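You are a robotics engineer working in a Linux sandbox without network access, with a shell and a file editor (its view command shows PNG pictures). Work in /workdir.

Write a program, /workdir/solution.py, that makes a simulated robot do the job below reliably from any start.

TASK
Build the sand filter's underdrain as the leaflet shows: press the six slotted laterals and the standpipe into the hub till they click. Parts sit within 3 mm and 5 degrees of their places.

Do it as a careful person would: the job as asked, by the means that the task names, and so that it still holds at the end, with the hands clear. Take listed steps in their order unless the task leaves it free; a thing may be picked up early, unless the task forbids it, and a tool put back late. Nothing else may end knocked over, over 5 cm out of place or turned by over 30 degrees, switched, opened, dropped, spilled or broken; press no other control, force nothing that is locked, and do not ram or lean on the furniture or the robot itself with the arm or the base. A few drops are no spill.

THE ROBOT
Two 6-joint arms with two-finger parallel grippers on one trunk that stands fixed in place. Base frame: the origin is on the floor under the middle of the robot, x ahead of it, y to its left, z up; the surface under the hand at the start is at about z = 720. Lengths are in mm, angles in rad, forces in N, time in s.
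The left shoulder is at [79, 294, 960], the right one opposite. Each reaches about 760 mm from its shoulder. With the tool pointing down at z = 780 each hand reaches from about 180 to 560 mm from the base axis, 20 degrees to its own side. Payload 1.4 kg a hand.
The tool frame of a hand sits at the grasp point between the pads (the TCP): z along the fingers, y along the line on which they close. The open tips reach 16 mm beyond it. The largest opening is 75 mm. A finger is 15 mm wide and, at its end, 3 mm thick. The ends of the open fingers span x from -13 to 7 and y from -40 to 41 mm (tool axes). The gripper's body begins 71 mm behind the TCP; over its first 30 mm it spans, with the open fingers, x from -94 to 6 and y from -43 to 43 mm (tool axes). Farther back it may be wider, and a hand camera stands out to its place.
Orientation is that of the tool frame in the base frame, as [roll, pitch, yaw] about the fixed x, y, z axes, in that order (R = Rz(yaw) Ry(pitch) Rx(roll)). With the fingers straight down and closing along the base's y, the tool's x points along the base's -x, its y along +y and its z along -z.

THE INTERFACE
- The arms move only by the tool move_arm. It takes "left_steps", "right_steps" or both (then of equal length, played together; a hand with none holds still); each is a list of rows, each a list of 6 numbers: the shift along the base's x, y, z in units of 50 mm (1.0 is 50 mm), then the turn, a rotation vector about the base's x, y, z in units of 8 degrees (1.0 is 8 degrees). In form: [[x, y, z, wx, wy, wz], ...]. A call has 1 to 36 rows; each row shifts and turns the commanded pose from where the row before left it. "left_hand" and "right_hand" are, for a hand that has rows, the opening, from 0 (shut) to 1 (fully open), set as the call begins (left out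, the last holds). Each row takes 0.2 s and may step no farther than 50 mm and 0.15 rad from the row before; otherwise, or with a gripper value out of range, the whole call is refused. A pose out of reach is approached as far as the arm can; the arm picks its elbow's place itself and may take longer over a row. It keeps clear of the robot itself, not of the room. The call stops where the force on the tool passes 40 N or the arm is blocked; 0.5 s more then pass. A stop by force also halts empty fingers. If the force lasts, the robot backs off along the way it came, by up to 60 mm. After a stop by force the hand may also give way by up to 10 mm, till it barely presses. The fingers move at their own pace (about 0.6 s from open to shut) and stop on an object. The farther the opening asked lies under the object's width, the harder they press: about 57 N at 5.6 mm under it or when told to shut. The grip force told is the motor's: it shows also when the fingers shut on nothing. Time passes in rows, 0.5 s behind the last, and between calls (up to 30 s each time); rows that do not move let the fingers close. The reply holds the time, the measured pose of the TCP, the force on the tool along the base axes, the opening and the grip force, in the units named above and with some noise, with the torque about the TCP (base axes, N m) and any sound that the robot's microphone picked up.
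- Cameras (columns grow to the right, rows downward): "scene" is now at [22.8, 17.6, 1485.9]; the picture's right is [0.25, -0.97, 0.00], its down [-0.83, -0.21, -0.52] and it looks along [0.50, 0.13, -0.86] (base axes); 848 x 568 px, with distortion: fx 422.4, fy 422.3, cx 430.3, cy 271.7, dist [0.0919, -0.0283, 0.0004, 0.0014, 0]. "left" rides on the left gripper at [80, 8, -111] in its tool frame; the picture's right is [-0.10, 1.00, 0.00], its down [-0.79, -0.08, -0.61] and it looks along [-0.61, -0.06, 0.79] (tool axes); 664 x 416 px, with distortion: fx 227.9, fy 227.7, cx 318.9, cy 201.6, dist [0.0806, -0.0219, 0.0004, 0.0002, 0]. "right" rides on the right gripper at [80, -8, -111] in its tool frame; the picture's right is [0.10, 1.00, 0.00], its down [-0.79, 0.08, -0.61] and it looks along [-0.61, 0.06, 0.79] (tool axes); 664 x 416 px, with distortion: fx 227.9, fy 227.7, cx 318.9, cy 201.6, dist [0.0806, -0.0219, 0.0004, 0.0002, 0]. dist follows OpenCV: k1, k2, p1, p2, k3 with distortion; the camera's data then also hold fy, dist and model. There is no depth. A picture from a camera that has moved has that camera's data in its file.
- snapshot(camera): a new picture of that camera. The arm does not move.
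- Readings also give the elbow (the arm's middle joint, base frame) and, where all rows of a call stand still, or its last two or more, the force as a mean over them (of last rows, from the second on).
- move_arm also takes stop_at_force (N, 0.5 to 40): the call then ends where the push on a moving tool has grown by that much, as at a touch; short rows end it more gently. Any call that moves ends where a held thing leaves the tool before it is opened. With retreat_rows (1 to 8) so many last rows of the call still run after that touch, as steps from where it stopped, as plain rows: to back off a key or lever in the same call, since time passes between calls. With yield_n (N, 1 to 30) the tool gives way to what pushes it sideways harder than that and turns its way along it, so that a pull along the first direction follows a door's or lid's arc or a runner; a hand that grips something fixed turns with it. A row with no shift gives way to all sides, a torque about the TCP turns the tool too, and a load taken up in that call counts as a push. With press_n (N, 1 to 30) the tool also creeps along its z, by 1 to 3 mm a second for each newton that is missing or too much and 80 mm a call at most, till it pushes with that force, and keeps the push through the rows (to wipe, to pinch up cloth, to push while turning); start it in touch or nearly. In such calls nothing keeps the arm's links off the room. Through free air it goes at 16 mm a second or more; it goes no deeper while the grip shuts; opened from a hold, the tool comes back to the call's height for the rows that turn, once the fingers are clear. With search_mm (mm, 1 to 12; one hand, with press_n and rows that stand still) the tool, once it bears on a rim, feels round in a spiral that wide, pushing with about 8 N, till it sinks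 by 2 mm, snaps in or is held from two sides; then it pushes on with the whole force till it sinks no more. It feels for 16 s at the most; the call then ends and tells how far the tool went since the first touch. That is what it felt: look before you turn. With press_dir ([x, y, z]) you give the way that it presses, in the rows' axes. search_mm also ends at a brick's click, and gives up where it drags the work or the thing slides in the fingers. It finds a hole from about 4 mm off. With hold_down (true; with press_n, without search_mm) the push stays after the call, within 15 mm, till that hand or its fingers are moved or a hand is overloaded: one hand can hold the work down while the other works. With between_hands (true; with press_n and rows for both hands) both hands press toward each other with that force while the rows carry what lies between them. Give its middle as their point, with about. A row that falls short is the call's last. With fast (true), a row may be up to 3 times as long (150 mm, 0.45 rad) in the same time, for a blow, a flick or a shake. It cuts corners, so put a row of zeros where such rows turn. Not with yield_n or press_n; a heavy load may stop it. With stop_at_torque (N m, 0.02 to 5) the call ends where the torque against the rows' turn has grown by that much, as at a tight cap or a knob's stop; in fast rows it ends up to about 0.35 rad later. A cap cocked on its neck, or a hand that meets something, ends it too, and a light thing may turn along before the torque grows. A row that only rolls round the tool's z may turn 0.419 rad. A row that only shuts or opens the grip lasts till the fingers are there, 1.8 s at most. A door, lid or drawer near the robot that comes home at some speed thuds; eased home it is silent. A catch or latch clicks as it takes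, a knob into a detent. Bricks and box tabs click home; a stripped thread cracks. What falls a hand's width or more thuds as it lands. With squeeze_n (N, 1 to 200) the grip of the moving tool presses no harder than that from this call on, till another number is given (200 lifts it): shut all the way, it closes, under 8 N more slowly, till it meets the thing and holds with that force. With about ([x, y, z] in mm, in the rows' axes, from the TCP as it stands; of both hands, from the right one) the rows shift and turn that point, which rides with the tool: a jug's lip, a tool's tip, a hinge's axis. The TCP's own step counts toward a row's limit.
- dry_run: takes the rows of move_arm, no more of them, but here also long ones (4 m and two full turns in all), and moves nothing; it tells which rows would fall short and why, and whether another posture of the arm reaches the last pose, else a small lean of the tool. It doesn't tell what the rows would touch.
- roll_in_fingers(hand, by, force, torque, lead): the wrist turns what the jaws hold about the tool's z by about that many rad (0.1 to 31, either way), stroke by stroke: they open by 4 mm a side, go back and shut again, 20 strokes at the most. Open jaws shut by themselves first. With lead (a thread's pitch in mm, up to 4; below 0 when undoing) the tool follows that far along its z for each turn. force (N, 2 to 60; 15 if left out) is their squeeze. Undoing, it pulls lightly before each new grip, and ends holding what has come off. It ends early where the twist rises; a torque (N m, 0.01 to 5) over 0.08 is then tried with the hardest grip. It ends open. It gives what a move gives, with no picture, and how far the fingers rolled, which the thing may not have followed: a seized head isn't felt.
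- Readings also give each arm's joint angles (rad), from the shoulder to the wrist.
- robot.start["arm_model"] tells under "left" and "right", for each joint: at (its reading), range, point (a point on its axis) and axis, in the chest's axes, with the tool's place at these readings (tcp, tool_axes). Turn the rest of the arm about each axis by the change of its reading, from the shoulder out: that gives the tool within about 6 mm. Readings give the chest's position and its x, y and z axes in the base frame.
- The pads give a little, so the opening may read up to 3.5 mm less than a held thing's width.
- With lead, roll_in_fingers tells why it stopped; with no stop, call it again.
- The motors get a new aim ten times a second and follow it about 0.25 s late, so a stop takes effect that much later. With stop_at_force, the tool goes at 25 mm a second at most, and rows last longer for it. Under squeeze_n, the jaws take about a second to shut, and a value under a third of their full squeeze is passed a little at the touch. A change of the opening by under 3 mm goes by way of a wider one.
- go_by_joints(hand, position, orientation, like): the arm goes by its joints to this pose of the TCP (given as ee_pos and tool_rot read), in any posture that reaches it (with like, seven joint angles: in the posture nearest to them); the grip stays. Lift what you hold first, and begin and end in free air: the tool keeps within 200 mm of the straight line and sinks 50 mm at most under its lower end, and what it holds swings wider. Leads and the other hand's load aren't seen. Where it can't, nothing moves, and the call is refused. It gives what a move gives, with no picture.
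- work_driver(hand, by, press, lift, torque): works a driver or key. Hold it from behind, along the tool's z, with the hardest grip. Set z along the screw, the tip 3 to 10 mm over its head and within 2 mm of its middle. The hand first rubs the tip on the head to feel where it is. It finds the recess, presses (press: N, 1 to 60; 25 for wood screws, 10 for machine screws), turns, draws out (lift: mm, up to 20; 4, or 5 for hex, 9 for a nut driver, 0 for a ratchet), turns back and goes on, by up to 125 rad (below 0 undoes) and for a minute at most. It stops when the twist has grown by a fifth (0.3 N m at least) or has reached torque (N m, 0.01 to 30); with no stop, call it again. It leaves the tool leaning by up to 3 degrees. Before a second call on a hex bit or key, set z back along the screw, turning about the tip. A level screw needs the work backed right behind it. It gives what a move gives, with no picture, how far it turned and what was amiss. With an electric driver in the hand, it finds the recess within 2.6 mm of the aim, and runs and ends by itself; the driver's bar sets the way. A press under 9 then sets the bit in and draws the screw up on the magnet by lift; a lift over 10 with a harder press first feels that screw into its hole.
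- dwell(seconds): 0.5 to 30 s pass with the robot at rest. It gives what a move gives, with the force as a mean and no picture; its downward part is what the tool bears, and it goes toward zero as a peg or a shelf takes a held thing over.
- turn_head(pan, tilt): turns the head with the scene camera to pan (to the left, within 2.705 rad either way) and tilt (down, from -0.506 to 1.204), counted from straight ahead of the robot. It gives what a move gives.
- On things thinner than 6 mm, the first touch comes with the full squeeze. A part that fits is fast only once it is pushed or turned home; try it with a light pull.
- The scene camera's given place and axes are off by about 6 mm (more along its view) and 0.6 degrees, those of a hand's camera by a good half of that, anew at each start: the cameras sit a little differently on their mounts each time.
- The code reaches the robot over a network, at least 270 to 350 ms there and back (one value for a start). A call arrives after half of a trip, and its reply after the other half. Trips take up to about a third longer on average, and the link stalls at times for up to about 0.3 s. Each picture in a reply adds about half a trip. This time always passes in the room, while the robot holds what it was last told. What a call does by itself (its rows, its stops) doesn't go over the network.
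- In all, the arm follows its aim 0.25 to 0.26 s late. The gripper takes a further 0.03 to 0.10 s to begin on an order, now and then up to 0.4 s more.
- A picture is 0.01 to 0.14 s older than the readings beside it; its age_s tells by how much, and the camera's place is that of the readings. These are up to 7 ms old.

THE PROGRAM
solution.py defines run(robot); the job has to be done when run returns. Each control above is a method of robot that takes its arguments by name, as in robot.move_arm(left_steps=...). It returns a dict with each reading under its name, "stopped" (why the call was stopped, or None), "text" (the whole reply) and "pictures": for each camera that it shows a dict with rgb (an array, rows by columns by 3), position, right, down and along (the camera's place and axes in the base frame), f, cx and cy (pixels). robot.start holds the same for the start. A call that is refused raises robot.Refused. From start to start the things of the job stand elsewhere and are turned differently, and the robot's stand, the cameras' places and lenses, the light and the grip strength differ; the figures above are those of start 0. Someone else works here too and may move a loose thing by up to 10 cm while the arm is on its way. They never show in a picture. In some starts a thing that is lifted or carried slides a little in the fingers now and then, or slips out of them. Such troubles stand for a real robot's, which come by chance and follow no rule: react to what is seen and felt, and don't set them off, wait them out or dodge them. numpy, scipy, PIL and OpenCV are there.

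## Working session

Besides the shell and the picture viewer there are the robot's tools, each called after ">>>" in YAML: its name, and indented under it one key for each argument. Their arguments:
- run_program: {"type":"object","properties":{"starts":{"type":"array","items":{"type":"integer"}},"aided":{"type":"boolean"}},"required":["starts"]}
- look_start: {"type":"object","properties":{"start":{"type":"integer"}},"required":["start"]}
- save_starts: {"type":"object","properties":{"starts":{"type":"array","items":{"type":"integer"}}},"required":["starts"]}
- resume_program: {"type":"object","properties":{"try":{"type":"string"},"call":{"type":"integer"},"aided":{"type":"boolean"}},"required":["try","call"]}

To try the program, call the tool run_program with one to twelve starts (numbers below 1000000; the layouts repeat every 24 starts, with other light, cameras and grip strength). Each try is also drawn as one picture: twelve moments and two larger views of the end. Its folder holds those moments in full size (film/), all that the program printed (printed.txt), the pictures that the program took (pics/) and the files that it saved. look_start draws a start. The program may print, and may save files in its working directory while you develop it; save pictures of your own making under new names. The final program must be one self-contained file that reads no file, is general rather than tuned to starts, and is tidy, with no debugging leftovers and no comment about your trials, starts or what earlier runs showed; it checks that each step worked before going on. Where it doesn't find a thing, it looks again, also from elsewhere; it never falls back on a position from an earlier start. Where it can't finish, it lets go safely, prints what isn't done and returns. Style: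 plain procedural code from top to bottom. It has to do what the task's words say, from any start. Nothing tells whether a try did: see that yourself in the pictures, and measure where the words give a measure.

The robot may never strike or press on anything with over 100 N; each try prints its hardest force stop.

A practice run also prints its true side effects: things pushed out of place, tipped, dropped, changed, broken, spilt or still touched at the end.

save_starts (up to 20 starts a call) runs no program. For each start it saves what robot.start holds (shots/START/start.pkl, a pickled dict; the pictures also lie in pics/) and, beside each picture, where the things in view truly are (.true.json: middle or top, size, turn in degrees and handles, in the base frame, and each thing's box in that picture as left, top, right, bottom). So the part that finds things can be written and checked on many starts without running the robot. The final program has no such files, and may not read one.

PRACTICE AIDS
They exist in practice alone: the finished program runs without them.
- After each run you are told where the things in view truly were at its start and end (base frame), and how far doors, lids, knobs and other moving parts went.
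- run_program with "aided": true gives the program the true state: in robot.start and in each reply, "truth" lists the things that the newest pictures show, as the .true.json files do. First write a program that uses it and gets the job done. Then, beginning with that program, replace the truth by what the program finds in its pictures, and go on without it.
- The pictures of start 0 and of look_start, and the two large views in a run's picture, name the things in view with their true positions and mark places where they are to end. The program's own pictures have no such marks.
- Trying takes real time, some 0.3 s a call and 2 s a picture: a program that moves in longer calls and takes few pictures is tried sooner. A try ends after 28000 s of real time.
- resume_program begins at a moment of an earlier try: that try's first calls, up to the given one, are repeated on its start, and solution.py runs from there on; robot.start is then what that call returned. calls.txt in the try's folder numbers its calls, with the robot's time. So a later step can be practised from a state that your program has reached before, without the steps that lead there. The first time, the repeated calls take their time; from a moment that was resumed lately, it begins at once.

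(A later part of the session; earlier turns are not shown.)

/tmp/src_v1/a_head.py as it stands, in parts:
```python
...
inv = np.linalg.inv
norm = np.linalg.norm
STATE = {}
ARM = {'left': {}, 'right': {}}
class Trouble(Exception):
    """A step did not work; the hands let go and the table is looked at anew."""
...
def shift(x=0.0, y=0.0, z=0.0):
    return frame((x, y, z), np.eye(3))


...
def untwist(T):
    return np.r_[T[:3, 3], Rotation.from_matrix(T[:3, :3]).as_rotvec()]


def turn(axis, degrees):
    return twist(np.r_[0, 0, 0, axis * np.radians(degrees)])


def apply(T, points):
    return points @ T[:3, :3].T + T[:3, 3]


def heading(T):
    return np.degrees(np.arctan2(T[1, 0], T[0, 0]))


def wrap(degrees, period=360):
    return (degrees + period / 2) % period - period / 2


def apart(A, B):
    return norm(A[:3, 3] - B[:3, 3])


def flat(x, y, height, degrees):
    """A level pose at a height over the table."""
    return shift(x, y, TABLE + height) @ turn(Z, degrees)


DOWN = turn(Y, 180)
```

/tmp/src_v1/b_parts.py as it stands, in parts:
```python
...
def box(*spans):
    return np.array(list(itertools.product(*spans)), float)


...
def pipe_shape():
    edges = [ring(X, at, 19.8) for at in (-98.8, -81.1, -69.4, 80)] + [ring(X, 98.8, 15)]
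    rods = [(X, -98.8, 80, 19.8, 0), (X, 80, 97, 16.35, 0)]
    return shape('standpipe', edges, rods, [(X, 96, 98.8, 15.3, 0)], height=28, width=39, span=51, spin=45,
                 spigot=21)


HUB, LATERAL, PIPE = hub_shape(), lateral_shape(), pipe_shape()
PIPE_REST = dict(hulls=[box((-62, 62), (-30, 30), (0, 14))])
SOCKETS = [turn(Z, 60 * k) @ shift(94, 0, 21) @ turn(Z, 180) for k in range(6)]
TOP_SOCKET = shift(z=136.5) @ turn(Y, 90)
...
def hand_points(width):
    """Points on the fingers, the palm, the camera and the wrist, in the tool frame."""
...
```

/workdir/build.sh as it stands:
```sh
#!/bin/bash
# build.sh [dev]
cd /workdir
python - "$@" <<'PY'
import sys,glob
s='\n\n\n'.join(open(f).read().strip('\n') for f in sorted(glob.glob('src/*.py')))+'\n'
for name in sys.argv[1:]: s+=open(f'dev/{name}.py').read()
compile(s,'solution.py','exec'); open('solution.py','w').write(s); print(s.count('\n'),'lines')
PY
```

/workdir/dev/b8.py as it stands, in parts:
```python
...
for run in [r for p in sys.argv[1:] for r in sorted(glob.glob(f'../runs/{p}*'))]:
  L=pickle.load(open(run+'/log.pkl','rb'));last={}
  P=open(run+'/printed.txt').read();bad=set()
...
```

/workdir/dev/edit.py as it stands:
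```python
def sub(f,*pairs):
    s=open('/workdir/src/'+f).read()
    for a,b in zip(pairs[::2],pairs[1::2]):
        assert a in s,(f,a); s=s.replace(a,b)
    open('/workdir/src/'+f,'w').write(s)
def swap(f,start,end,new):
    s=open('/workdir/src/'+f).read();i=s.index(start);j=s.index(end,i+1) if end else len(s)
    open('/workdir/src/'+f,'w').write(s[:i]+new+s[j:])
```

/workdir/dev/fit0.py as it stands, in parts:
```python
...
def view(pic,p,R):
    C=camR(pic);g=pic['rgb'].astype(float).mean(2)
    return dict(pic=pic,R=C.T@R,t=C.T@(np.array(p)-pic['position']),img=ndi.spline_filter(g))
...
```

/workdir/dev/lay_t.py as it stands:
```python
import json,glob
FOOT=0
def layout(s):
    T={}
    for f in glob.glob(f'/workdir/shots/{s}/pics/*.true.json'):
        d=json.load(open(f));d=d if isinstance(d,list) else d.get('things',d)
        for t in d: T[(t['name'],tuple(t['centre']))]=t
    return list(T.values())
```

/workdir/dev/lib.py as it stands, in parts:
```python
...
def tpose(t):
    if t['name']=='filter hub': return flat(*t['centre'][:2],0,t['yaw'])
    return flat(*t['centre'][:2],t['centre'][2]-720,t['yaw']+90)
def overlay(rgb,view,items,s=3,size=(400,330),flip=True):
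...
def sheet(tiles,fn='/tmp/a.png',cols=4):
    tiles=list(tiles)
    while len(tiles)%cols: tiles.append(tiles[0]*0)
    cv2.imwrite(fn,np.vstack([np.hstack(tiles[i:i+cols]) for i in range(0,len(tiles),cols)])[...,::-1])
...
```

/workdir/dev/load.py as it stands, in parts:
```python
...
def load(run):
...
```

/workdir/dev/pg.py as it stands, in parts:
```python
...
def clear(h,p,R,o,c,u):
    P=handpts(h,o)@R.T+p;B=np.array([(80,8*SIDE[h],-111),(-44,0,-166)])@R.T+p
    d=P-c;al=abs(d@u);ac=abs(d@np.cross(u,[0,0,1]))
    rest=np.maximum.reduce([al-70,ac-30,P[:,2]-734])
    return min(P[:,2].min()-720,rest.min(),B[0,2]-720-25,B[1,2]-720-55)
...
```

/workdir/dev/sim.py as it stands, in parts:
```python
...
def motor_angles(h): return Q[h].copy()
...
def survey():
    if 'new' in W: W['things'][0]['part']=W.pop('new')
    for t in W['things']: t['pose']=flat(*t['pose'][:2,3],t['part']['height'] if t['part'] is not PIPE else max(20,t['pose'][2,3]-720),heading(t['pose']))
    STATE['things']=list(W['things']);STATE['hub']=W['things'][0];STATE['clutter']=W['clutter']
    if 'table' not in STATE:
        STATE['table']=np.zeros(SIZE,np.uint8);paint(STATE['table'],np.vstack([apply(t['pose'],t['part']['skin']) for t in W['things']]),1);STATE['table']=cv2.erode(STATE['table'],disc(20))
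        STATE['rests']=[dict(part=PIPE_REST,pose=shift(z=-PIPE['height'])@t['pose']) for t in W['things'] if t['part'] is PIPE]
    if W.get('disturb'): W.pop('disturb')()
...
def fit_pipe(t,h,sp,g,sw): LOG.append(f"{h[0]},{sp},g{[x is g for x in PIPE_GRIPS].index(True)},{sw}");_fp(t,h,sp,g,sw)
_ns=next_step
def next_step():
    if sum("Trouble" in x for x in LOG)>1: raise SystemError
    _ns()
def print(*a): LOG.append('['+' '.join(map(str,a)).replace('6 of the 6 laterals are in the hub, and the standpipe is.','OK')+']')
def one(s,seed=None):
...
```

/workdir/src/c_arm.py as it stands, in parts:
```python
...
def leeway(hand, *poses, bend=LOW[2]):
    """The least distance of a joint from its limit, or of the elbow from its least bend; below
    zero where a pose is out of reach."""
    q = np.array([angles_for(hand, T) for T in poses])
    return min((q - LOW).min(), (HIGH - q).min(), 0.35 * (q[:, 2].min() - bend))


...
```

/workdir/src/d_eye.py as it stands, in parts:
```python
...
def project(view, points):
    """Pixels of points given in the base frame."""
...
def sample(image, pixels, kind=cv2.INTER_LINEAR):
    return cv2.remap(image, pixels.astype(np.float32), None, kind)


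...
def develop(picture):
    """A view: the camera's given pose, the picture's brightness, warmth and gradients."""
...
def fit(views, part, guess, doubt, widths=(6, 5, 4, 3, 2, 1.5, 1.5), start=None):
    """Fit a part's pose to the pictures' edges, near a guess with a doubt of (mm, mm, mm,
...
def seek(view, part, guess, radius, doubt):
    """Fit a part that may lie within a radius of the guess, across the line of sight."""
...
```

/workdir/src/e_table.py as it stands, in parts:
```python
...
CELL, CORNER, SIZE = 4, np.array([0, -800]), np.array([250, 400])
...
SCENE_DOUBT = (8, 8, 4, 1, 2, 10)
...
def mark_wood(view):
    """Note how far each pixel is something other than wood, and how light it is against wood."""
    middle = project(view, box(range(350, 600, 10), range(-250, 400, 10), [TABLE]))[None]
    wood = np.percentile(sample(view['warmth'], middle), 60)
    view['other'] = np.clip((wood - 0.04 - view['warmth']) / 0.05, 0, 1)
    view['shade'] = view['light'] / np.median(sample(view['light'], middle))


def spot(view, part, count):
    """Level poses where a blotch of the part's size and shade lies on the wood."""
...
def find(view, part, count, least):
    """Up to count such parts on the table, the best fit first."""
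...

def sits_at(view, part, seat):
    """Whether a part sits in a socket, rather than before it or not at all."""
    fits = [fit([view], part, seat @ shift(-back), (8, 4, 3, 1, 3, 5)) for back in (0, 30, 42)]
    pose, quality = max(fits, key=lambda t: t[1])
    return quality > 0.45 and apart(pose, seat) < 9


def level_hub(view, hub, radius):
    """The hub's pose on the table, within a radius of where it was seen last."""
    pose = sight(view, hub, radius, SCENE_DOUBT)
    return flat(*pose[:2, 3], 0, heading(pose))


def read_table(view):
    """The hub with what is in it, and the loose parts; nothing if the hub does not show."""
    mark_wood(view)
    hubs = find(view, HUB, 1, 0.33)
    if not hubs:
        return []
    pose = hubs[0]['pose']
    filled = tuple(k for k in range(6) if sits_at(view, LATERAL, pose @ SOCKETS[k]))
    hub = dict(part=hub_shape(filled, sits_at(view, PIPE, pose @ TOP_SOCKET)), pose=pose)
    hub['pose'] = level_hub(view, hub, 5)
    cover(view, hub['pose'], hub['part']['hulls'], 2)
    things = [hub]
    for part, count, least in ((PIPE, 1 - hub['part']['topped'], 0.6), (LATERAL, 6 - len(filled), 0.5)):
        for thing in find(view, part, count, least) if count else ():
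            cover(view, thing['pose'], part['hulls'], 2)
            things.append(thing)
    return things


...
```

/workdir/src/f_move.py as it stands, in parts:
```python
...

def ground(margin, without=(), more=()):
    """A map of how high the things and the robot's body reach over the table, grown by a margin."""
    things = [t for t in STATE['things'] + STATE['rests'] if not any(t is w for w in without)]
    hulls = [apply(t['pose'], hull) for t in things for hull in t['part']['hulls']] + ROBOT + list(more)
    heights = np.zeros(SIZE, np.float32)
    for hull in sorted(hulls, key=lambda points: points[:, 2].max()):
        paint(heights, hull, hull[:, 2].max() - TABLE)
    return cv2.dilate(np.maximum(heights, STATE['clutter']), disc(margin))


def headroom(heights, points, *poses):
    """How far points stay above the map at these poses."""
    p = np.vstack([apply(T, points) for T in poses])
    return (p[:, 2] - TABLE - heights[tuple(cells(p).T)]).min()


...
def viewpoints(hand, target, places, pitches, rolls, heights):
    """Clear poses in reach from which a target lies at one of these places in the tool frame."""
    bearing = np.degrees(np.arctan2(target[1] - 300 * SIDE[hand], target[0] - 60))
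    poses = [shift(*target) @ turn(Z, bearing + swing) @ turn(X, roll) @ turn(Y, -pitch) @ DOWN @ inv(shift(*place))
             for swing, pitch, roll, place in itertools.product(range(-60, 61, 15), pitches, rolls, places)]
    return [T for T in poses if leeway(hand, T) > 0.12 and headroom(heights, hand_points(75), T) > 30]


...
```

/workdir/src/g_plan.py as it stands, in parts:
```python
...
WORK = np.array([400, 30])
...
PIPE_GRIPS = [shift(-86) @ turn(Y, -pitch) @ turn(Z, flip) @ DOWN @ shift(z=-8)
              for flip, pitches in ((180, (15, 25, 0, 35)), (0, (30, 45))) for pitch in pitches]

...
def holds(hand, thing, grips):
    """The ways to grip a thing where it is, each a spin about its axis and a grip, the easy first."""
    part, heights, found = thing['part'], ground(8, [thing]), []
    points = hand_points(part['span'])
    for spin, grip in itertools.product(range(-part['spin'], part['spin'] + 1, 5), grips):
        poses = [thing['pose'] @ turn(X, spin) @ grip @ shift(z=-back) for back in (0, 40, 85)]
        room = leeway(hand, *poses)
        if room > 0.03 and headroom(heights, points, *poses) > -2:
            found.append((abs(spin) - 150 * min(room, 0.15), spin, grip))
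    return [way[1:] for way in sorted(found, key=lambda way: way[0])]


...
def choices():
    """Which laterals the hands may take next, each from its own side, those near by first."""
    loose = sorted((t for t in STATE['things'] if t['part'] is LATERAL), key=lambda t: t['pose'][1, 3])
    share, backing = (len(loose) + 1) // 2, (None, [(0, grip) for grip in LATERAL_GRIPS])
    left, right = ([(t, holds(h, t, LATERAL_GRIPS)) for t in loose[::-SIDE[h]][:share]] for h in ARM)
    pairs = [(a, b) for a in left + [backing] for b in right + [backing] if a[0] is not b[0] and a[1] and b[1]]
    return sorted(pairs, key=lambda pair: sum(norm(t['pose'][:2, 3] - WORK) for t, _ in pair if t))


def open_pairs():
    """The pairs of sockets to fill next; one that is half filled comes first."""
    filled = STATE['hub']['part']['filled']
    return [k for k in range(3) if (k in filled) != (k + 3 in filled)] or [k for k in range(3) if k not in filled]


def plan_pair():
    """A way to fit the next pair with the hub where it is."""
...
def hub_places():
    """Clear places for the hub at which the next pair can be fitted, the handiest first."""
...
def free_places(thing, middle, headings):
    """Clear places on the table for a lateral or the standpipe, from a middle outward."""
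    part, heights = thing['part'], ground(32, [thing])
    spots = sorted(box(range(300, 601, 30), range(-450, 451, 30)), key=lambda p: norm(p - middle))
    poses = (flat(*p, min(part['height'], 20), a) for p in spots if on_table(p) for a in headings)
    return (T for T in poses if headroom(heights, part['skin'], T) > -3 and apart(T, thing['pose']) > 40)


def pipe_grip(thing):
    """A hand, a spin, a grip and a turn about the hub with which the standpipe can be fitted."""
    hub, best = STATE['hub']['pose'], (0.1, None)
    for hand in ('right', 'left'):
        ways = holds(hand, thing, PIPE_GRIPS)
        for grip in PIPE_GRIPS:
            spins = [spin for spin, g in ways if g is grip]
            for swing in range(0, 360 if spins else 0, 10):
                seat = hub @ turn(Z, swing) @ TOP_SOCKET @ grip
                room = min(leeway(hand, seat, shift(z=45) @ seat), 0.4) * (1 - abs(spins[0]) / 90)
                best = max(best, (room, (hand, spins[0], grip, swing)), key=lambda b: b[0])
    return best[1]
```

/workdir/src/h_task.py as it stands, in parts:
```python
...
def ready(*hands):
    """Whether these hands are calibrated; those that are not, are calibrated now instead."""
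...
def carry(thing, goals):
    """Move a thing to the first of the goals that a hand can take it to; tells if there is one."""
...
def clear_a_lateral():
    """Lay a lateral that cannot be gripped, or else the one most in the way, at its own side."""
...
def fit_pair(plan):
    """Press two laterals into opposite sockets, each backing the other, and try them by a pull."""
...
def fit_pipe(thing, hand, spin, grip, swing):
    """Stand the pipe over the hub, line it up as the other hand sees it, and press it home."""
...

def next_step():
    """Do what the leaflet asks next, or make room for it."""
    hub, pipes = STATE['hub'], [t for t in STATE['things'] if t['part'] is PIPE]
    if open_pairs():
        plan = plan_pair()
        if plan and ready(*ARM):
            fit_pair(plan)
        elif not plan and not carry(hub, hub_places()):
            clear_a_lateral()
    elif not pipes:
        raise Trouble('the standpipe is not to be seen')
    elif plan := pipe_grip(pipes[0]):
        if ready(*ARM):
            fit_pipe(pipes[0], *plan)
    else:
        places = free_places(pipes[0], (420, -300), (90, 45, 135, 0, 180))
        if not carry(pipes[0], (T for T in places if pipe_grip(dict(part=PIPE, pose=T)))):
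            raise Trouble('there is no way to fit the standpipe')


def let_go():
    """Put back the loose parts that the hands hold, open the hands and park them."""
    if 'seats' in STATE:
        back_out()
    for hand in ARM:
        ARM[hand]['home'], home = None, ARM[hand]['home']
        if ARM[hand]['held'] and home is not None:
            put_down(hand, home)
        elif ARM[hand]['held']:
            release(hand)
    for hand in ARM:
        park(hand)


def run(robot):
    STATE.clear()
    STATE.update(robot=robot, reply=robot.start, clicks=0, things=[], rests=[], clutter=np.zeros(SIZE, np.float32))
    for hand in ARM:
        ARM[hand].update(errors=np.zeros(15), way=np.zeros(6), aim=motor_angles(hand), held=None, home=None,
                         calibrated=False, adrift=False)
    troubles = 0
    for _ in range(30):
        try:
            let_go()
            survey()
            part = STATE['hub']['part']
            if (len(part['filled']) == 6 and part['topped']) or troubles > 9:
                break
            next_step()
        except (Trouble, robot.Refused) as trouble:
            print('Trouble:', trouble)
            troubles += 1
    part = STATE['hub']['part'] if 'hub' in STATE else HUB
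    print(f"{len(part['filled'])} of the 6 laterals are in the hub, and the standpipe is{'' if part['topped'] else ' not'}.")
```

```bash
cd /workdir/dev; cat > pg4.py <<'E'
exec(open('lib.py').read())
import lay_t
STATE.update(things=[],clutter=np.zeros(SIZE,np.float32))
T=lay_t.layout(4);t=[t for t in T if t['name']=='standpipe'][0];thing=dict(part=PIPE,pose=tpose(t))
print([ (t['name'],np.round(t['centre']).tolist(),np.round(t['size']).tolist()) for t in T if t['name'] not in ('slotted lateral',)])
STATE['rests']=[dict(part=PIPE_REST,pose=shift(z=-28)@thing['pose'])]
H=ground(8);pts=hand_points(PIPE['span']);h='right'
for pitch in (5,0,-5,-10,-15,-20):
    grip=shift(-86) @ turn(Y, -pitch) @ turn(Z, 180) @ DOWN @ shift(z=-8)
    seats={(x,y):max([leeway(h,S,shift(z=45)@S) for S in [flat(x,y,0,a)@TOP_SOCKET@grip for a in range(0,360,10)] if headroom(H,pts,S,S@shift(z=-45))>0],default=-1) for x in (400,460,520) for y in (-60,40,140)}
    print(pitch,'seat',{k:round(float(v),2) for k,v in seats.items()})
    print('   pick',[(spin,round(float(leeway(h,*(P:=[thing['pose']@turn(X,spin)@grip@shift(z=-b) for b in (0,40,85)]))),2),round(headroom(H,pts,*P))) for spin in range(-75,-40,5)])
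E
python pg4.py
```

```text
[('filter hub', [458.0, 189.0, 749.0], [90.0, 89.0, 58.0]), ('standpipe', [744.0, -179.0, 748.0], [40.0, 40.0, 199.0])]
5 seat {(400, -60): 0.35, (400, 40): 0.48, (400, 140): 0.55, (460, -60): 0.44, (460, 40): 0.51, (460, 140): 0.53, (520, -60): 0.52, (520, 40): 0.53, (520, 140): 0.45}
   pick [(-75, 0.04, -9), (-70, 0.03, -4), (-65, -0.05, -1), (-60, -0.18, -1), (-55, -0.18, 0), (-50, -0.18, 1), (-45, -0.18, 2)]
0 seat {(400, -60): 0.16, (400, 40): 0.28, (400, 140): 0.41, (460, -60): 0.23, (460, 40): 0.35, (460, 140): 0.47, (520, -60): 0.35, (520, 40): 0.44, (520, 140): 0.47}
   pick [(-75, 0.11, -7), (-70, 0.11, -2), (-65, 0.09, -1), (-60, 0.04, -1), (-55, -0.18, 0), (-50, -0.18, 1), (-45, -0.18, 2)]
-5 seat {(400, -60): -0.18, (400, 40): -0.02, (400, 140): 0.19, (460, -60): -0.05, (460, 40): 0.1, (460, 140): 0.31, (520, -60): 0.08, (520, 40): 0.24, (520, 140): 0.4}
   pick [(-75, 0.15, -5), (-70, 0.15, -2), (-65, 0.14, -1), (-60, 0.11, -1), (-55, 0.05, 0), (-50, -0.18, 1), (-45, -0.18, 2)]
-10 seat {(400, -60): -0.44, (400, 40): -0.24, (400, 140): -0.03, (460, -60): -0.28, (460, 40): -0.11, (460, 140): 0.09, (520, -60): -0.13, (520, 40): 0.02, (520, 140): 0.24}
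   pick [(-75, 0.18, -5), (-70, 0.18, -2), (-65, 0.17, -2), (-60, 0.15, -1), (-55, 0.11, -1), (-50, 0.03, 0), (-45, -0.18, 1)]
-15 seat {(400, -60): -0.66, (400, 40): -0.43, (400, 140): -0.2, (460, -60): -0.48, (460, 40): -0.29, (460, 140): -0.08, (520, -60): -0.31, (520, 40): -0.15, (520, 140): 0.06}
   pick [(-75, 0.21, -11), (-70, 0.21, -2), (-65, 0.2, -2), (-60, 0.17, -1), (-55, 0.14, -1), (-50, 0.08, 0), (-45, -0.18, 1)]
-20 seat {(400, -60): -0.85, (400, 40): -0.6, (400, 140): -0.35, (460, -60): -0.65, (460, 40): -0.45, (460, 140): -0.22, (520, -60): -0.47, (520, 40): -0.29, (520, 140): -0.08}
   pick [(-75, 0.22, -13), (-70, 0.22, -9), (-65, 0.21, -9), (-60, 0.19, -6), (-55, 0.16, -1), (-50, 0.11, 0), (-45, 0.02, 1)]
```

```bash
cd /workdir/dev; cat > /tmp/e.py <<'E'
exec(open('edit.py').read())
sub('b_parts.py',"span=51, spin=45,","span=51, spin=70,")
sub('g_plan.py',"((180, (15, 25, 0, 35)), (0, (30, 45)))","((180, (15, 25, 0, 35, -5, -10)), (0, (30, 45)))",
"min(room, 0.15), spin, grip))\n    return [way[1:] for way in sorted(found, key=lambda way: way[0])]","min(room, 0.25), spin, grip))\n    return some([way[1:] for way in sorted(found, key=lambda way: way[0])])",
"    return sorted(pairs, key=lambda pair: sum(norm(t['pose'][:2, 3] - WORK) for t, _ in pair if t))","    return some(sorted(pairs, key=lambda pair: sum(norm(t['pose'][:2, 3] - WORK) for t, _ in pair if t)))",
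'"""Clear places on the table for a lateral or the standpipe, from a middle outward."""','"""Clear places on the table for a thing, from a middle outward."""')
swap('g_plan.py','def pipe_grip',None,'''def pipe_holds(thing):
    """For each hand and grip that can take the standpipe: how easily, and with which spin."""
    ways = {}
    for hand in ARM:
        for spin, grip in holds(hand, thing, PIPE_GRIPS):
            room = leeway(hand, thing['pose'] @ turn(X, spin) @ grip)
            if room > 0.08:
                ways.setdefault((hand, id(grip)), (min(room, 0.3) - abs(spin) / 250, hand, spin, grip))
    return some(list(ways.values()))


def plan_pipe(ways, hub):
    """A hand, a spin, a grip and a turn about the hub with which the standpipe can be fitted."""
    heights, points, best = ground(10, [STATE['hub']]), hand_points(PIPE['span']), (-1, None)
    for (ease, hand, spin, grip), swing in itertools.product(ways, some(range(0, 360, 10))):
        seat = hub @ turn(Z, swing) @ TOP_SOCKET @ grip
        room = min(leeway(hand, seat, shift(z=45) @ seat), 0.4)
        if room > 0.12 and ease + room > best[0] and headroom(heights, points, seat, seat @ shift(z=-45)) > 0:
            best = ease + room, (hand, spin, grip, swing)
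    return best[1]
''')
sub('f_move.py',"def ground(margin",'''def some(options):
    """All the options, or, where a step keeps failing, a part of them taken by chance."""
    return [o for o in options if STATE['dice'].random() * STATE['failures'] < 1] or options


def ground(margin''',
"    return [T for T in poses if leeway(hand, T) > 0.12 and headroom(heights, hand_points(75), T) > 30]","    return some([T for T in poses if leeway(hand, T) > 0.12 and headroom(heights, hand_points(75), T) > 30])")
swap('h_task.py','def next_step','def let_go','''def next_pair():
    """Fit the next pair of laterals, or make room for it."""
    plan = plan_pair()
    if plan and ready(*ARM):
        fit_pair(plan)
    elif not plan and not carry(STATE['hub'], hub_places()):
        clear_a_lateral()


def next_pipe():
    """Fit the standpipe, or bring the hub or the standpipe to where that can be done."""
    hub, pipe = STATE['hub'], next((t for t in STATE['things'] if t['part'] is PIPE), None)
    if not pipe:
        raise Trouble('the standpipe is not to be seen')
    ways = pipe_holds(pipe)
    if plan := plan_pipe(ways, hub['pose']):
        if ready(*ARM):
            fit_pipe(pipe, *plan)
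        return
    places = free_places(hub, (470, 100), [heading(hub['pose'])])
    if ways and carry(hub, (T for T in places if plan_pipe(ways, T))):
        return
    places = free_places(pipe, (500, -300), (90, 45, 135, 0, 180))
    if not carry(pipe, (T for T in places if plan_pipe(pipe_holds(dict(part=PIPE, pose=T)), hub['pose']))):
        raise Trouble('there is no way to fit the standpipe')


''')
swap('h_task.py','def run(robot)',None,'''def run(robot):
    STATE.clear()
    STATE.update(robot=robot, reply=robot.start, things=[], rests=[], clutter=np.zeros(SIZE, np.float32),
                 clicks=0, failures=0, dice=np.random.default_rng(0))
    for hand in ARM:
        ARM[hand].update(errors=np.zeros(15), way=np.zeros(6), aim=motor_angles(hand), held=None, home=None,
                         calibrated=False, adrift=False)
    part, most = HUB, 0
    for steps_left in range(45, -1, -1):
        try:
            let_go()
            survey()
            part = STATE['hub']['part']
            if len(part['filled']) > most:
                most, STATE['failures'] = len(part['filled']), 0
            if (most == len(part['filled']) == 6 and part['topped']) or STATE['failures'] > 7 or steps_left < 3:
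                break
            next_pair() if open_pairs() else next_pipe()
        except (Trouble, robot.Refused) as trouble:
            print('Trouble:', trouble)
            STATE['failures'] += 1
    print(f"{len(part['filled'])} of the 6 laterals are in the hub, and the standpipe is{'' if part['topped'] else ' not'}.")
''')
s=open('sim.py').read()
s=s.replace('''_ns=next_step
def next_step():
    if sum("Trouble" in x for x in LOG)>1: raise SystemError
    _ns()
''','''_lg=let_go
def let_go():
    if sum("Trouble" in x for x in LOG)>1: raise SystemError
    _lg()
''');open('sim.py','w').write(s)
E
python /tmp/e.py; bash simall.sh "list(range(24))" | cut -c1-200
```

```text
0  5 1662 call168 hub>420,60 calr134 pair1.6 hub>420,60 pair1.7 hub>420,60 pair1.7 r,-20,g0,210 PIPE1.9 [OK]
2  3 1591 call173 calr146 pair1.6 hub>400,40 pair2.0 hub>400,40 pair1.8 r,-55,g0,210 PIPE2.0 [OK]
4  3 1583 call207 calr55 pair0.7 hub>460,40 pair1.5 hub>460,40 pair1.5 r,-65,g2,330 PIPE2.1 [OK]
6  6 1642 call132 hub>480,40 calr118 pair1.4 hub>480,40 pair1.4 hub>480,40 pair1.5 r,-55,g2,50 PIPE2.0 [OK]
8  7 1633 call158 hub>420,100 calr120 pair1.6 hub>400,40 pair1.9 hub>400,40 pair1.8 r,-20,g1,30 PIPE1.9 [OK]
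10  5 1642 call122 hub>460,80 calr104 pair1.4 hub>440,40 pair1.6 hub>440,40 pair1.6 r,-5,g6,320 PIPE1.2 [OK]
12  7 1633 call166 hub>420,120 calr99 pair1.5 hub>400,40 pair1.8 hub>400,40 pair1.8 r,-25,g0,0 PIPE2.3 [OK]
14  5 1648 call158 hub>440,40 calr138 pair1.6 hub>440,40 pair1.6 hub>440,40 pair1.6 r,-40,g0,210 PIPE2.0 [OK]
16  3 1544 call184 calr95 pair1.4 hub>420,40 pair1.7 hub>420,40 pair1.7 r,-25,g1,150 PIPE1.8 [OK]
18  4 1555 call187 calr129 pair1.2 hub>400,40 pair1.8 hub>400,40 pair1.8 r,-55,g0,210 PIPE2.0 [OK]
20  12 1717 call172 hub>400,80 calr114 pair1.7 hub>400,40 pair1.8 lat>450,-240 hub>400,40 pair1.8 r,-15,g0,210 PIPE2.0 [OK]
22  4 1563 call148 calr134 pair1.8 hub>400,20 pair1.9 hub>400,20 pair1.9 r,-40,g0,30 PIPE2.1 [OK]
1  5 1549 call124 calr182 pair1.6 hub>400,20 pair1.9 hub>400,20 pair1.9 r,-45,g2,180 PIPE2.2 [OK]
3  13 1841 call124 hub>420,40 calr138 pair1.7 hub>420,40 pair1.7 lat>390,330 hub>400,40 pair1.7 r,-15,g0,150 PIPE2.0 [OK]
5  6 1687 call204 hub>400,100 calr105 pair1.7 hub>400,40 pair1.8 hub>400,40 pair1.8 r,-10,g1,30 PIPE1.9 [OK]
7  4 1531 call199 calr123 pair1.6 hub>400,40 pair1.8 hub>400,40 pair1.8 r,-25,g0,210 PIPE2.0 [OK]
9  8 1643 call198 hub>460,140 calr75 pair1.0 hub>420,60 pair1.7 hub>400,40 pair1.8 r,0,g6,80 PIPE1.5 [OK]
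11  9 1643 call154 hub>400,20 calr138 pair1.9 hub>400,20 pair1.9 hub>400,20 pair1.9 r,-30,g0,30 PIPE2.1 [OK]
13  3 1570 call164 calr138 pair1.6 hub>440,40 pair1.7 hub>440,40 pair1.6 r,-45,g0,90 PIPE2.0 [OK]
15  13 1768 call126 hub>400,40 calr131 pair1.8 hub>400,40 pair1.8 lat>420,-240 hub>400,40 pair1.8 r,-20,g0,150 PIPE2.0 [OK]
17  8 1814 call121 hub>420,40 calr140 pair1.7 hub>400,100 pair1.7 lat>420,-210 hub>360,60 pair2.0 r,0,g6,150 PIPE1.4 [OK]
19  4 1514 call150 calr71 pair1.0 hub>420,20 pair1.8 hub>420,20 pair1.8 r,-55,g2,90 PIPE2.2 [OK]
21  3 1580 call144 calr91 pair1.2 hub>400,40 pair1.8 hub>400,40 pair1.8 r,-15,g1,90 PIPE1.9 [OK]
23  4 1559 call182 calr112 pair1.1 hub>400,40 pair1.8 hub>400,40 pair1.8 r,-20,g0,90 PIPE2.0 [OK]
```

```bash
cd /workdir/dev; cat > a7.py <<'E'
exec(open('lib.py').read())
np.set_printoptions(precision=1,suppress=True,linewidth=200)
tiles=[]
for d in sorted(glob.glob('../runs/01[567]*')):
  L=pickle.load(open(d+'/log.pkl','rb'))
  for a in L['looks']:
    if a['cam']!='scene': continue
    T=a['truth'];T=T['things'] if isinstance(T,dict) else T
    tp=[t for t in T if t['name']=='standpipe']
    if not tp or tp[0]['centre'][2]<850: continue
    v=develop(a['pic']);mark_wood(v);hubs=find(v,HUB,1,.33)
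    if not hubs: print(d,a['n'],'no hub');continue
    hub=hubs[0]['pose'];th=[t for t in T if t['name']=='filter hub'][0]
    seat=hub@TOP_SOCKET
    fits=[fit([v],PIPE,seat@shift(-b),(8,4,3,1,3,5)) for b in (0,30,42)]
    print(d[-10:],a['n'],'hub off',hub[:2,3]-th['centre'][:2],round(wrap(heading(hub)-th['yaw'],60)),' '.join(f"{untwist(inv(seat)@p)*np.repeat([1,57],3)}{q:.2f}" for p,q in fits))
    tiles.append(overlay(a['pic']['rgb'],v,[(HUB,hub),(PIPE,fits[0][0])],2,(300,330),False))
sheet(tiles[:10],cols=5)
E
python a7.py
```

```text
015_start0 308 hub off [-17.1   0.8] 0 [-9.3  0.2 -0.9 -0.   0.   0.1]0.83 [-21.8   0.3  -1.    0.    4.8   2.3]0.61 [-36.4   0.4  -1.2  -0.    5.4   2.6]0.55
015_start0 310 hub off [-19.2  -3.2] 0 [-5.1  1.  -1.2 -0.  -2.  -1. ]0.69 [-23.3   0.7  -0.7   0.    4.9   2.7]0.62 [-30.3   1.   -1.2  -0.    7.1   3.9]0.56
016_start2 363 hub off [-4.4  3.9] -1 [-7.6  0.7 -2.5 -0.  -2.1 -0.6]0.68 [-25.5   0.1  -1.6  -0.    4.7   3.1]0.61 [-33.    0.4  -2.3   0.    6.9   4.3]0.55
016_start6 422 hub off [ 1.  -3.8] 0 [-5.6  1.5 -1.8 -0.  -0.3 -0.2]0.81 [-27.7   0.7  -0.1  -0.    5.2   2.7]0.55 [-29.6   1.3  -1.    0.    5.2   2.7]0.55
017_start5 345 hub off [-1.1  0.9] 0 [-4.  -0.1 -0.5 -0.  -0.4  0.1]0.79 [-17.8  -0.2  -0.1   0.    5.    2.5]0.59 [-24.9   0.1  -1.    0.    6.9   3.5]0.54
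017_start7 307 hub off [-3.5  3.6] 0 [-6.6  0.5 -1.  -0.  -1.9 -0.6]0.60 [-22.    0.7  -1.5   0.    3.1   1.6]0.61 [-38.4   0.4  -0.9   0.    5.2   2.5]0.51
017_start7 309 hub off [-4.6  2.8] 0 [-13.8   1.1  -1.6  -0.    0.1   0.1]0.79 [-26.5   0.7  -1.   -0.    5.    2.7]0.54 [-31.4   1.5  -2.5  -0.    5.4   3. ]0.57
017_start7 311 hub off [-2.2  4. ] 0 [-12.2   0.2  -2.   -0.   -0.    0.3]0.78 [-24.5  -0.3  -0.7   0.    5.6   2.4]0.56 [-36.8  -0.2  -1.3   0.    5.2   2.2]0.51
017_start7 313 hub off [-2.2  4. ] 0 [-12.5   0.6  -1.9  -0.   -0.1   0.3]0.75 [-27.1   0.4  -1.3  -0.    6.1   3. ]0.56 [-31.7   0.5  -1.7   0.    7.6   3.8]0.47
017_start7 315 hub off [-3.1  3.7] 0 [-7.3  0.7 -1.8 -0.  -1.9 -0.6]0.60 [-27.2   0.4  -1.2   0.    5.7   2.8]0.56 [-37.9   0.3  -1.2   0.    5.2   2.6]0.51
```

```bash
cd /workdir/dev; cat > a8.py <<'E'
exec(open('lib.py').read())
np.set_printoptions(precision=1,suppress=True,linewidth=200)
qs=[];hq=[];lat=[];nolat=[]
for d in sorted(glob.glob('../runs/01[567]*')):
  L=pickle.load(open(d+'/log.pkl','rb'))
  for a in L['looks']:
    if a['cam']!='scene': continue
    T=a['truth'];T=T['things'] if isinstance(T,dict) else T
    tp=[t for t in T if t['name']=='standpipe']
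    v=develop(a['pic']);mark_wood(v);hubs=find(v,HUB,1,.33)
    if not hubs: print(d,a['n'],'no hub');continue
    hub=hubs[0]['pose'];th=[t for t in T if t['name']=='filter hub'][0];off=np.r_[hub[:2,3]-th['centre'][:2],0]
    hq.append(round(fit([v],HUB,hub,SCENE_DOUBT)[1],2))
    for k in range(6):
        seat=hub@SOCKETS[k]
        dd=min((apply(inv(seat),np.array(t['centre'])+off) for t in T if t['name']=='slotted lateral'),key=norm)
        p,q=max([fit([v],LATERAL,seat@shift(-b),(8,4,3,1,3,5)) for b in (0,30,42)],key=lambda t:t[1])
        (lat if norm(dd)<6 else nolat).append((round(q,2),round(apart(p,seat),1),d[-10:],a['n']))
    if tp and tp[0]['centre'][2]>850: continue
    seat=hub@TOP_SOCKET
    qs.append(round(max(fit([v],PIPE,seat@shift(-b),(8,4,3,1,3,5))[1] for b in (0,30,42)),2))
print('pipe absent',sorted(qs)[-8:],len(qs));print('hub',sorted(hq)[:10])
print('lat worst q',sorted(lat)[:6]);print('lat worst d',sorted(lat,key=lambda t:-t[1])[:6]);print('nolat',sorted(nolat)[-6:])
E
python a8.py | sed 's/np.float64//g'
```

```text
pipe absent [(0.3), (0.32), (0.32), (0.34), (0.35), (0.37), (0.37), (0.38)] 115
hub [(0.28), (0.34), (0.34), (0.35), (0.37), (0.37), (0.38), (0.38), (0.39), (0.39)]
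lat worst q [((0.42), (5.7), '017_start7', 311), ((0.45), (3.9), '016_start1', 102), ((0.45), (4.7), '017_start7', 313), ((0.45), (5.3), '017_start7', 307), ((0.45), (5.7), '017_start7', 315), ((0.45), (6.4), '017_start5', 345)]
lat worst d [((0.45), (6.4), '017_start5', 345), ((0.42), (5.7), '017_start7', 311), ((0.57), (5.7), '017_start7', 313), ((0.45), (5.7), '017_start7', 315), ((0.49), (5.6), '016_start7', 248), ((0.45), (5.3), '017_start7', 307)]
nolat [((0.43), (27.3), '016_start3', 88), ((0.44), (3.8), '016_start3', 64), ((0.45), (4.2), '016_start3', 87), ((0.46), (10.9), '016_start3', 71), ((0.58), (29.6), '016_start6', 121), ((0.63), (25.8), '016_start6', 121)]
```

```bash
cd /workdir/dev; cat > a9.py <<'E'
exec(open('lib.py').read())
import collections
R=collections.defaultdict(list)
for d in sorted(glob.glob('../runs/01[567]*')):
  L=pickle.load(open(d+'/log.pkl','rb'))
  for a in L['looks']:
    if a['cam']!='scene' or abs(a['r']['left_ee_pos'][1])<500 or abs(a['r']['right_ee_pos'][1])<500: continue
    T=a['truth'];T=T['things'] if isinstance(T,dict) else T
    th=[t for t in T if t['name']=='filter hub'][0];c=np.array(th['centre'])
    n=sum(t['name']=='slotted lateral' and abs(norm((t['centre']-c)[:2])-94)<3 and t['centre'][2]>739 for t in T)+sum(t['name']=='standpipe' and t['centre'][2]>850 for t in T)
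    v=develop(a['pic']);mark_wood(v)
    found=[max((seek(v,HUB,g@turn(Z,b),10,SCENE_DOUBT) for b in range(0,60,12)),key=lambda t:t[1]) for g in spot(v,HUB,6)]
    good=max([q for p,q in found if norm(p[:2,3]-c[:2])<25],default=0);bad=max([q for p,q in found if norm(p[:2,3]-c[:2])>=25],default=0)
    R[n].append((round(good,2),round(bad,2)))
for n in sorted(R): print(n,len(R[n]),'true',sorted(float(g) for g,b in R[n])[:8],'false',sorted(float(b) for g,b in R[n])[-4:])
E
python a9.py
```

```text
0 65 true [0.0, 0.0, 0.0, 0.0, 0.0, 0.0, 0.0, 0.0] false [0.38, 0.38, 0.38, 0.39]
2 25 true [0.63, 0.64, 0.66, 0.67, 0.69, 0.69, 0.7, 0.71] false [0.38, 0.38, 0.38, 0.39]
4 12 true [0.62, 0.62, 0.64, 0.66, 0.67, 0.67, 0.68, 0.68] false [0.33, 0.33, 0.36, 0.37]
6 9 true [0.64, 0.65, 0.66, 0.67, 0.67, 0.7, 0.7, 0.7] false [0.34, 0.36, 0.37, 0.37]
7 10 true [0.47, 0.47, 0.48, 0.49, 0.49, 0.49, 0.5, 0.5] false [0.32, 0.34, 0.35, 0.36]
```

```bash
cd /workdir/dev; cat > a9.py <<'E'
exec(open('lib.py').read())
tiles=[]
for d in sorted(glob.glob('../runs/01[567]*')):
  L=pickle.load(open(d+'/log.pkl','rb'));k=0
  for a in L['looks']:
    if a['cam']!='scene' or abs(a['r']['left_ee_pos'][1])<500 or abs(a['r']['right_ee_pos'][1])<500: continue
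    T=a['truth'];T=T['things'] if isinstance(T,dict) else T
    th=[t for t in T if t['name']=='filter hub'][0];c=np.array(th['centre'])
    v=develop(a['pic']);mark_wood(v)
    sp=spot(v,HUB,6)
    if min([norm(p[:2,3]-c[:2]) for p in sp],default=999)>20:
        k+=1
        if k<3: print(d[-10:],a['n'],c,th['tilt'],[p[:2,3].tolist() for p in sp]);tiles.append(overlay(a['pic']['rgb'],v,[(HUB,tpose(th))],2,(400,330),False))
  if k: print(d,k)
sheet(tiles[:8],cols=4)
E
python a9.py
```

```text
015_start0 4 [450.  59. 749.] 0 [[424.0, 60.0], [844.0, 488.0], [836.0, 584.0], [764.0, 220.0], [748.0, 208.0], [728.0, 52.0]]
015_start0 24 [450.  59. 749.] 0 [[424.0, 60.0], [844.0, 488.0], [836.0, 584.0], [764.0, 220.0], [748.0, 208.0], [728.0, 52.0]]
../runs/015_start0 8
016_start3 63 [139. 559. 923.] 15 [[748.0, 588.0], [888.0, 304.0], [820.0, 388.0], [748.0, 492.0], [752.0, 396.0], [824.0, 300.0]]
016_start3 64 [139. 559. 923.] 15 [[748.0, 588.0], [888.0, 304.0], [752.0, 396.0], [748.0, 492.0], [820.0, 388.0], [824.0, 296.0]]
../runs/016_start3 11
```

```bash
cd /workdir/dev; sed -i "s/if a\['cam'\]!='scene': continue/if a['cam']!='scene' or '016_start3' in d: continue/; s/print('nolat',sorted(nolat)\[-6:\])/print('nolat',sorted(x for x in nolat if x[1]<9)[-6:])/" a8.py; python a8.py | sed 's/np.float64//g' | tail -1
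```

```text
nolat [((0.35), (3.9), '017_start7', 28), ((0.35), (5.3), '017_start5', 27), ((0.36), (6.6), '016_start2', 267), ((0.37), (0.5), '016_start7', 301), ((0.37), (5.0), '017_start3', 4), ((0.42), (6.9), '016_start1', 102)]
```

```bash
cd /workdir/dev; cat > a8.py <<'E'
exec(open('lib.py').read())
lat=[];nolat=[]
for d in sorted(glob.glob('../runs/01[567]*')):
  L=pickle.load(open(d+'/log.pkl','rb'))
  for a in L['looks']:
    if a['cam']!='scene' or '016_start3' in d or abs(a['r']['left_ee_pos'][1])<500 or abs(a['r']['right_ee_pos'][1])<500: continue
    T=a['truth'];T=T['things'] if isinstance(T,dict) else T
    v=develop(a['pic']);mark_wood(v);hubs=find(v,HUB,1,.43)
    if not hubs: print(d,a['n'],'no hub');continue
    hub=hubs[0]['pose'];th=[t for t in T if t['name']=='filter hub'][0];off=np.r_[hub[:2,3]-th['centre'][:2],0]
    top=any(t['name']=='standpipe' and t['centre'][2]>850 for t in T)
    for k in range(6):
        seat=hub@SOCKETS[k]
        dd=min((apply(inv(seat),np.array(t['centre'])+off) for t in T if t['name']=='slotted lateral'),key=norm)
        p,q=max([fit([v],LATERAL,seat@shift(-b),(8,4,3,1,3,5)) for b in (0,30,42)],key=lambda t:t[1])
        o=sample(v['other'],project(v,apply(seat,box(range(-50,31,5),(-5,0,5),[0])))[None]).mean()
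        (lat if norm(dd)<6 else nolat).append((round(float(o),2),round(float(q),2),round(float(apart(p,seat)),1),top))
print('lat worst o',sorted(lat)[:6]);print('lat worst q',sorted(lat,key=lambda t:t[1])[:14]);print('nolat o',sorted(nolat)[-8:]);print('nolat q',sorted([x for x in nolat if x[2]<9],key=lambda t:t[1])[-6:])
E
python a8.py
```

```text
lat worst o [(1.0, 0.42, 5.7, True), (1.0, 0.45, 4.7, True), (1.0, 0.45, 5.3, True), (1.0, 0.45, 5.7, True), (1.0, 0.45, 6.4, True), (1.0, 0.46, 4.4, True)]
lat worst q [(1.0, 0.42, 5.7, True), (1.0, 0.45, 6.4, True), (1.0, 0.45, 5.3, True), (1.0, 0.45, 4.7, True), (1.0, 0.45, 5.7, True), (1.0, 0.46, 4.5, True), (1.0, 0.46, 4.4, True), (1.0, 0.47, 2.7, True), (1.0, 0.47, 3.3, True), (1.0, 0.49, 3.6, True), (1.0, 0.49, 5.6, False), (1.0, 0.49, 2.0, True), (1.0, 0.5, 4.1, False), (1.0, 0.5, 4.5, True)]
nolat o [(0.34, 0.33, 12.2, False), (0.42, 0.27, 9.5, False), (0.42, 0.31, 10.3, False), (0.56, 0.28, 2.4, False), (0.56, 0.28, 2.4, False), (0.56, 0.3, 2.1, False), (0.56, 0.33, 2.8, False), (0.56, 0.34, 2.8, False)]
nolat q [(0.19, 0.34, 5.1, False), (0.56, 0.34, 2.8, False), (0.24, 0.35, 5.3, False), (0.27, 0.35, 3.9, False), (0.0, 0.36, 6.6, False), (0.2, 0.37, 5.0, False)]
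```

```bash
cd /workdir/dev; cat > /tmp/e.py <<'E'
exec(open('edit.py').read())
swap('e_table.py','def sits_at','def level_hub','''def holds_lateral(view, seat):
    """Whether a lateral sits in a socket, rather than before it or not at all."""
    fits = [fit([view], LATERAL, seat @ shift(-back), (8, 4, 3, 1, 3, 5)) for back in (0, 30, 42)]
    pose, quality = max(fits, key=lambda t: t[1])
    core = project(view, apply(seat, box(range(-50, 31, 5), (-5, 0, 5), [0])))
    return quality > 0.36 and apart(pose, seat) < 9 and sample(view['other'], core[None]).mean() > 0.85


def holds_pipe(view, seat):
    """Whether the standpipe stands in the hub."""
    pose, quality = fit([view], PIPE, seat, (8, 4, 3, 1, 3, 5))
    return quality > 0.48 and norm((pose - seat)[:2, 3]) < 6


''')
sub('e_table.py',"sits_at(view, LATERAL, pose @ SOCKETS[k])","holds_lateral(view, pose @ SOCKETS[k])","sits_at(view, PIPE, pose @ TOP_SOCKET)","holds_pipe(view, pose @ TOP_SOCKET)","find(view, HUB, 1, 0.33)","find(view, HUB, 1, 0.42)")
E
python /tmp/e.py; cd ..; ./build.sh hook
```

```text
1316 lines
```

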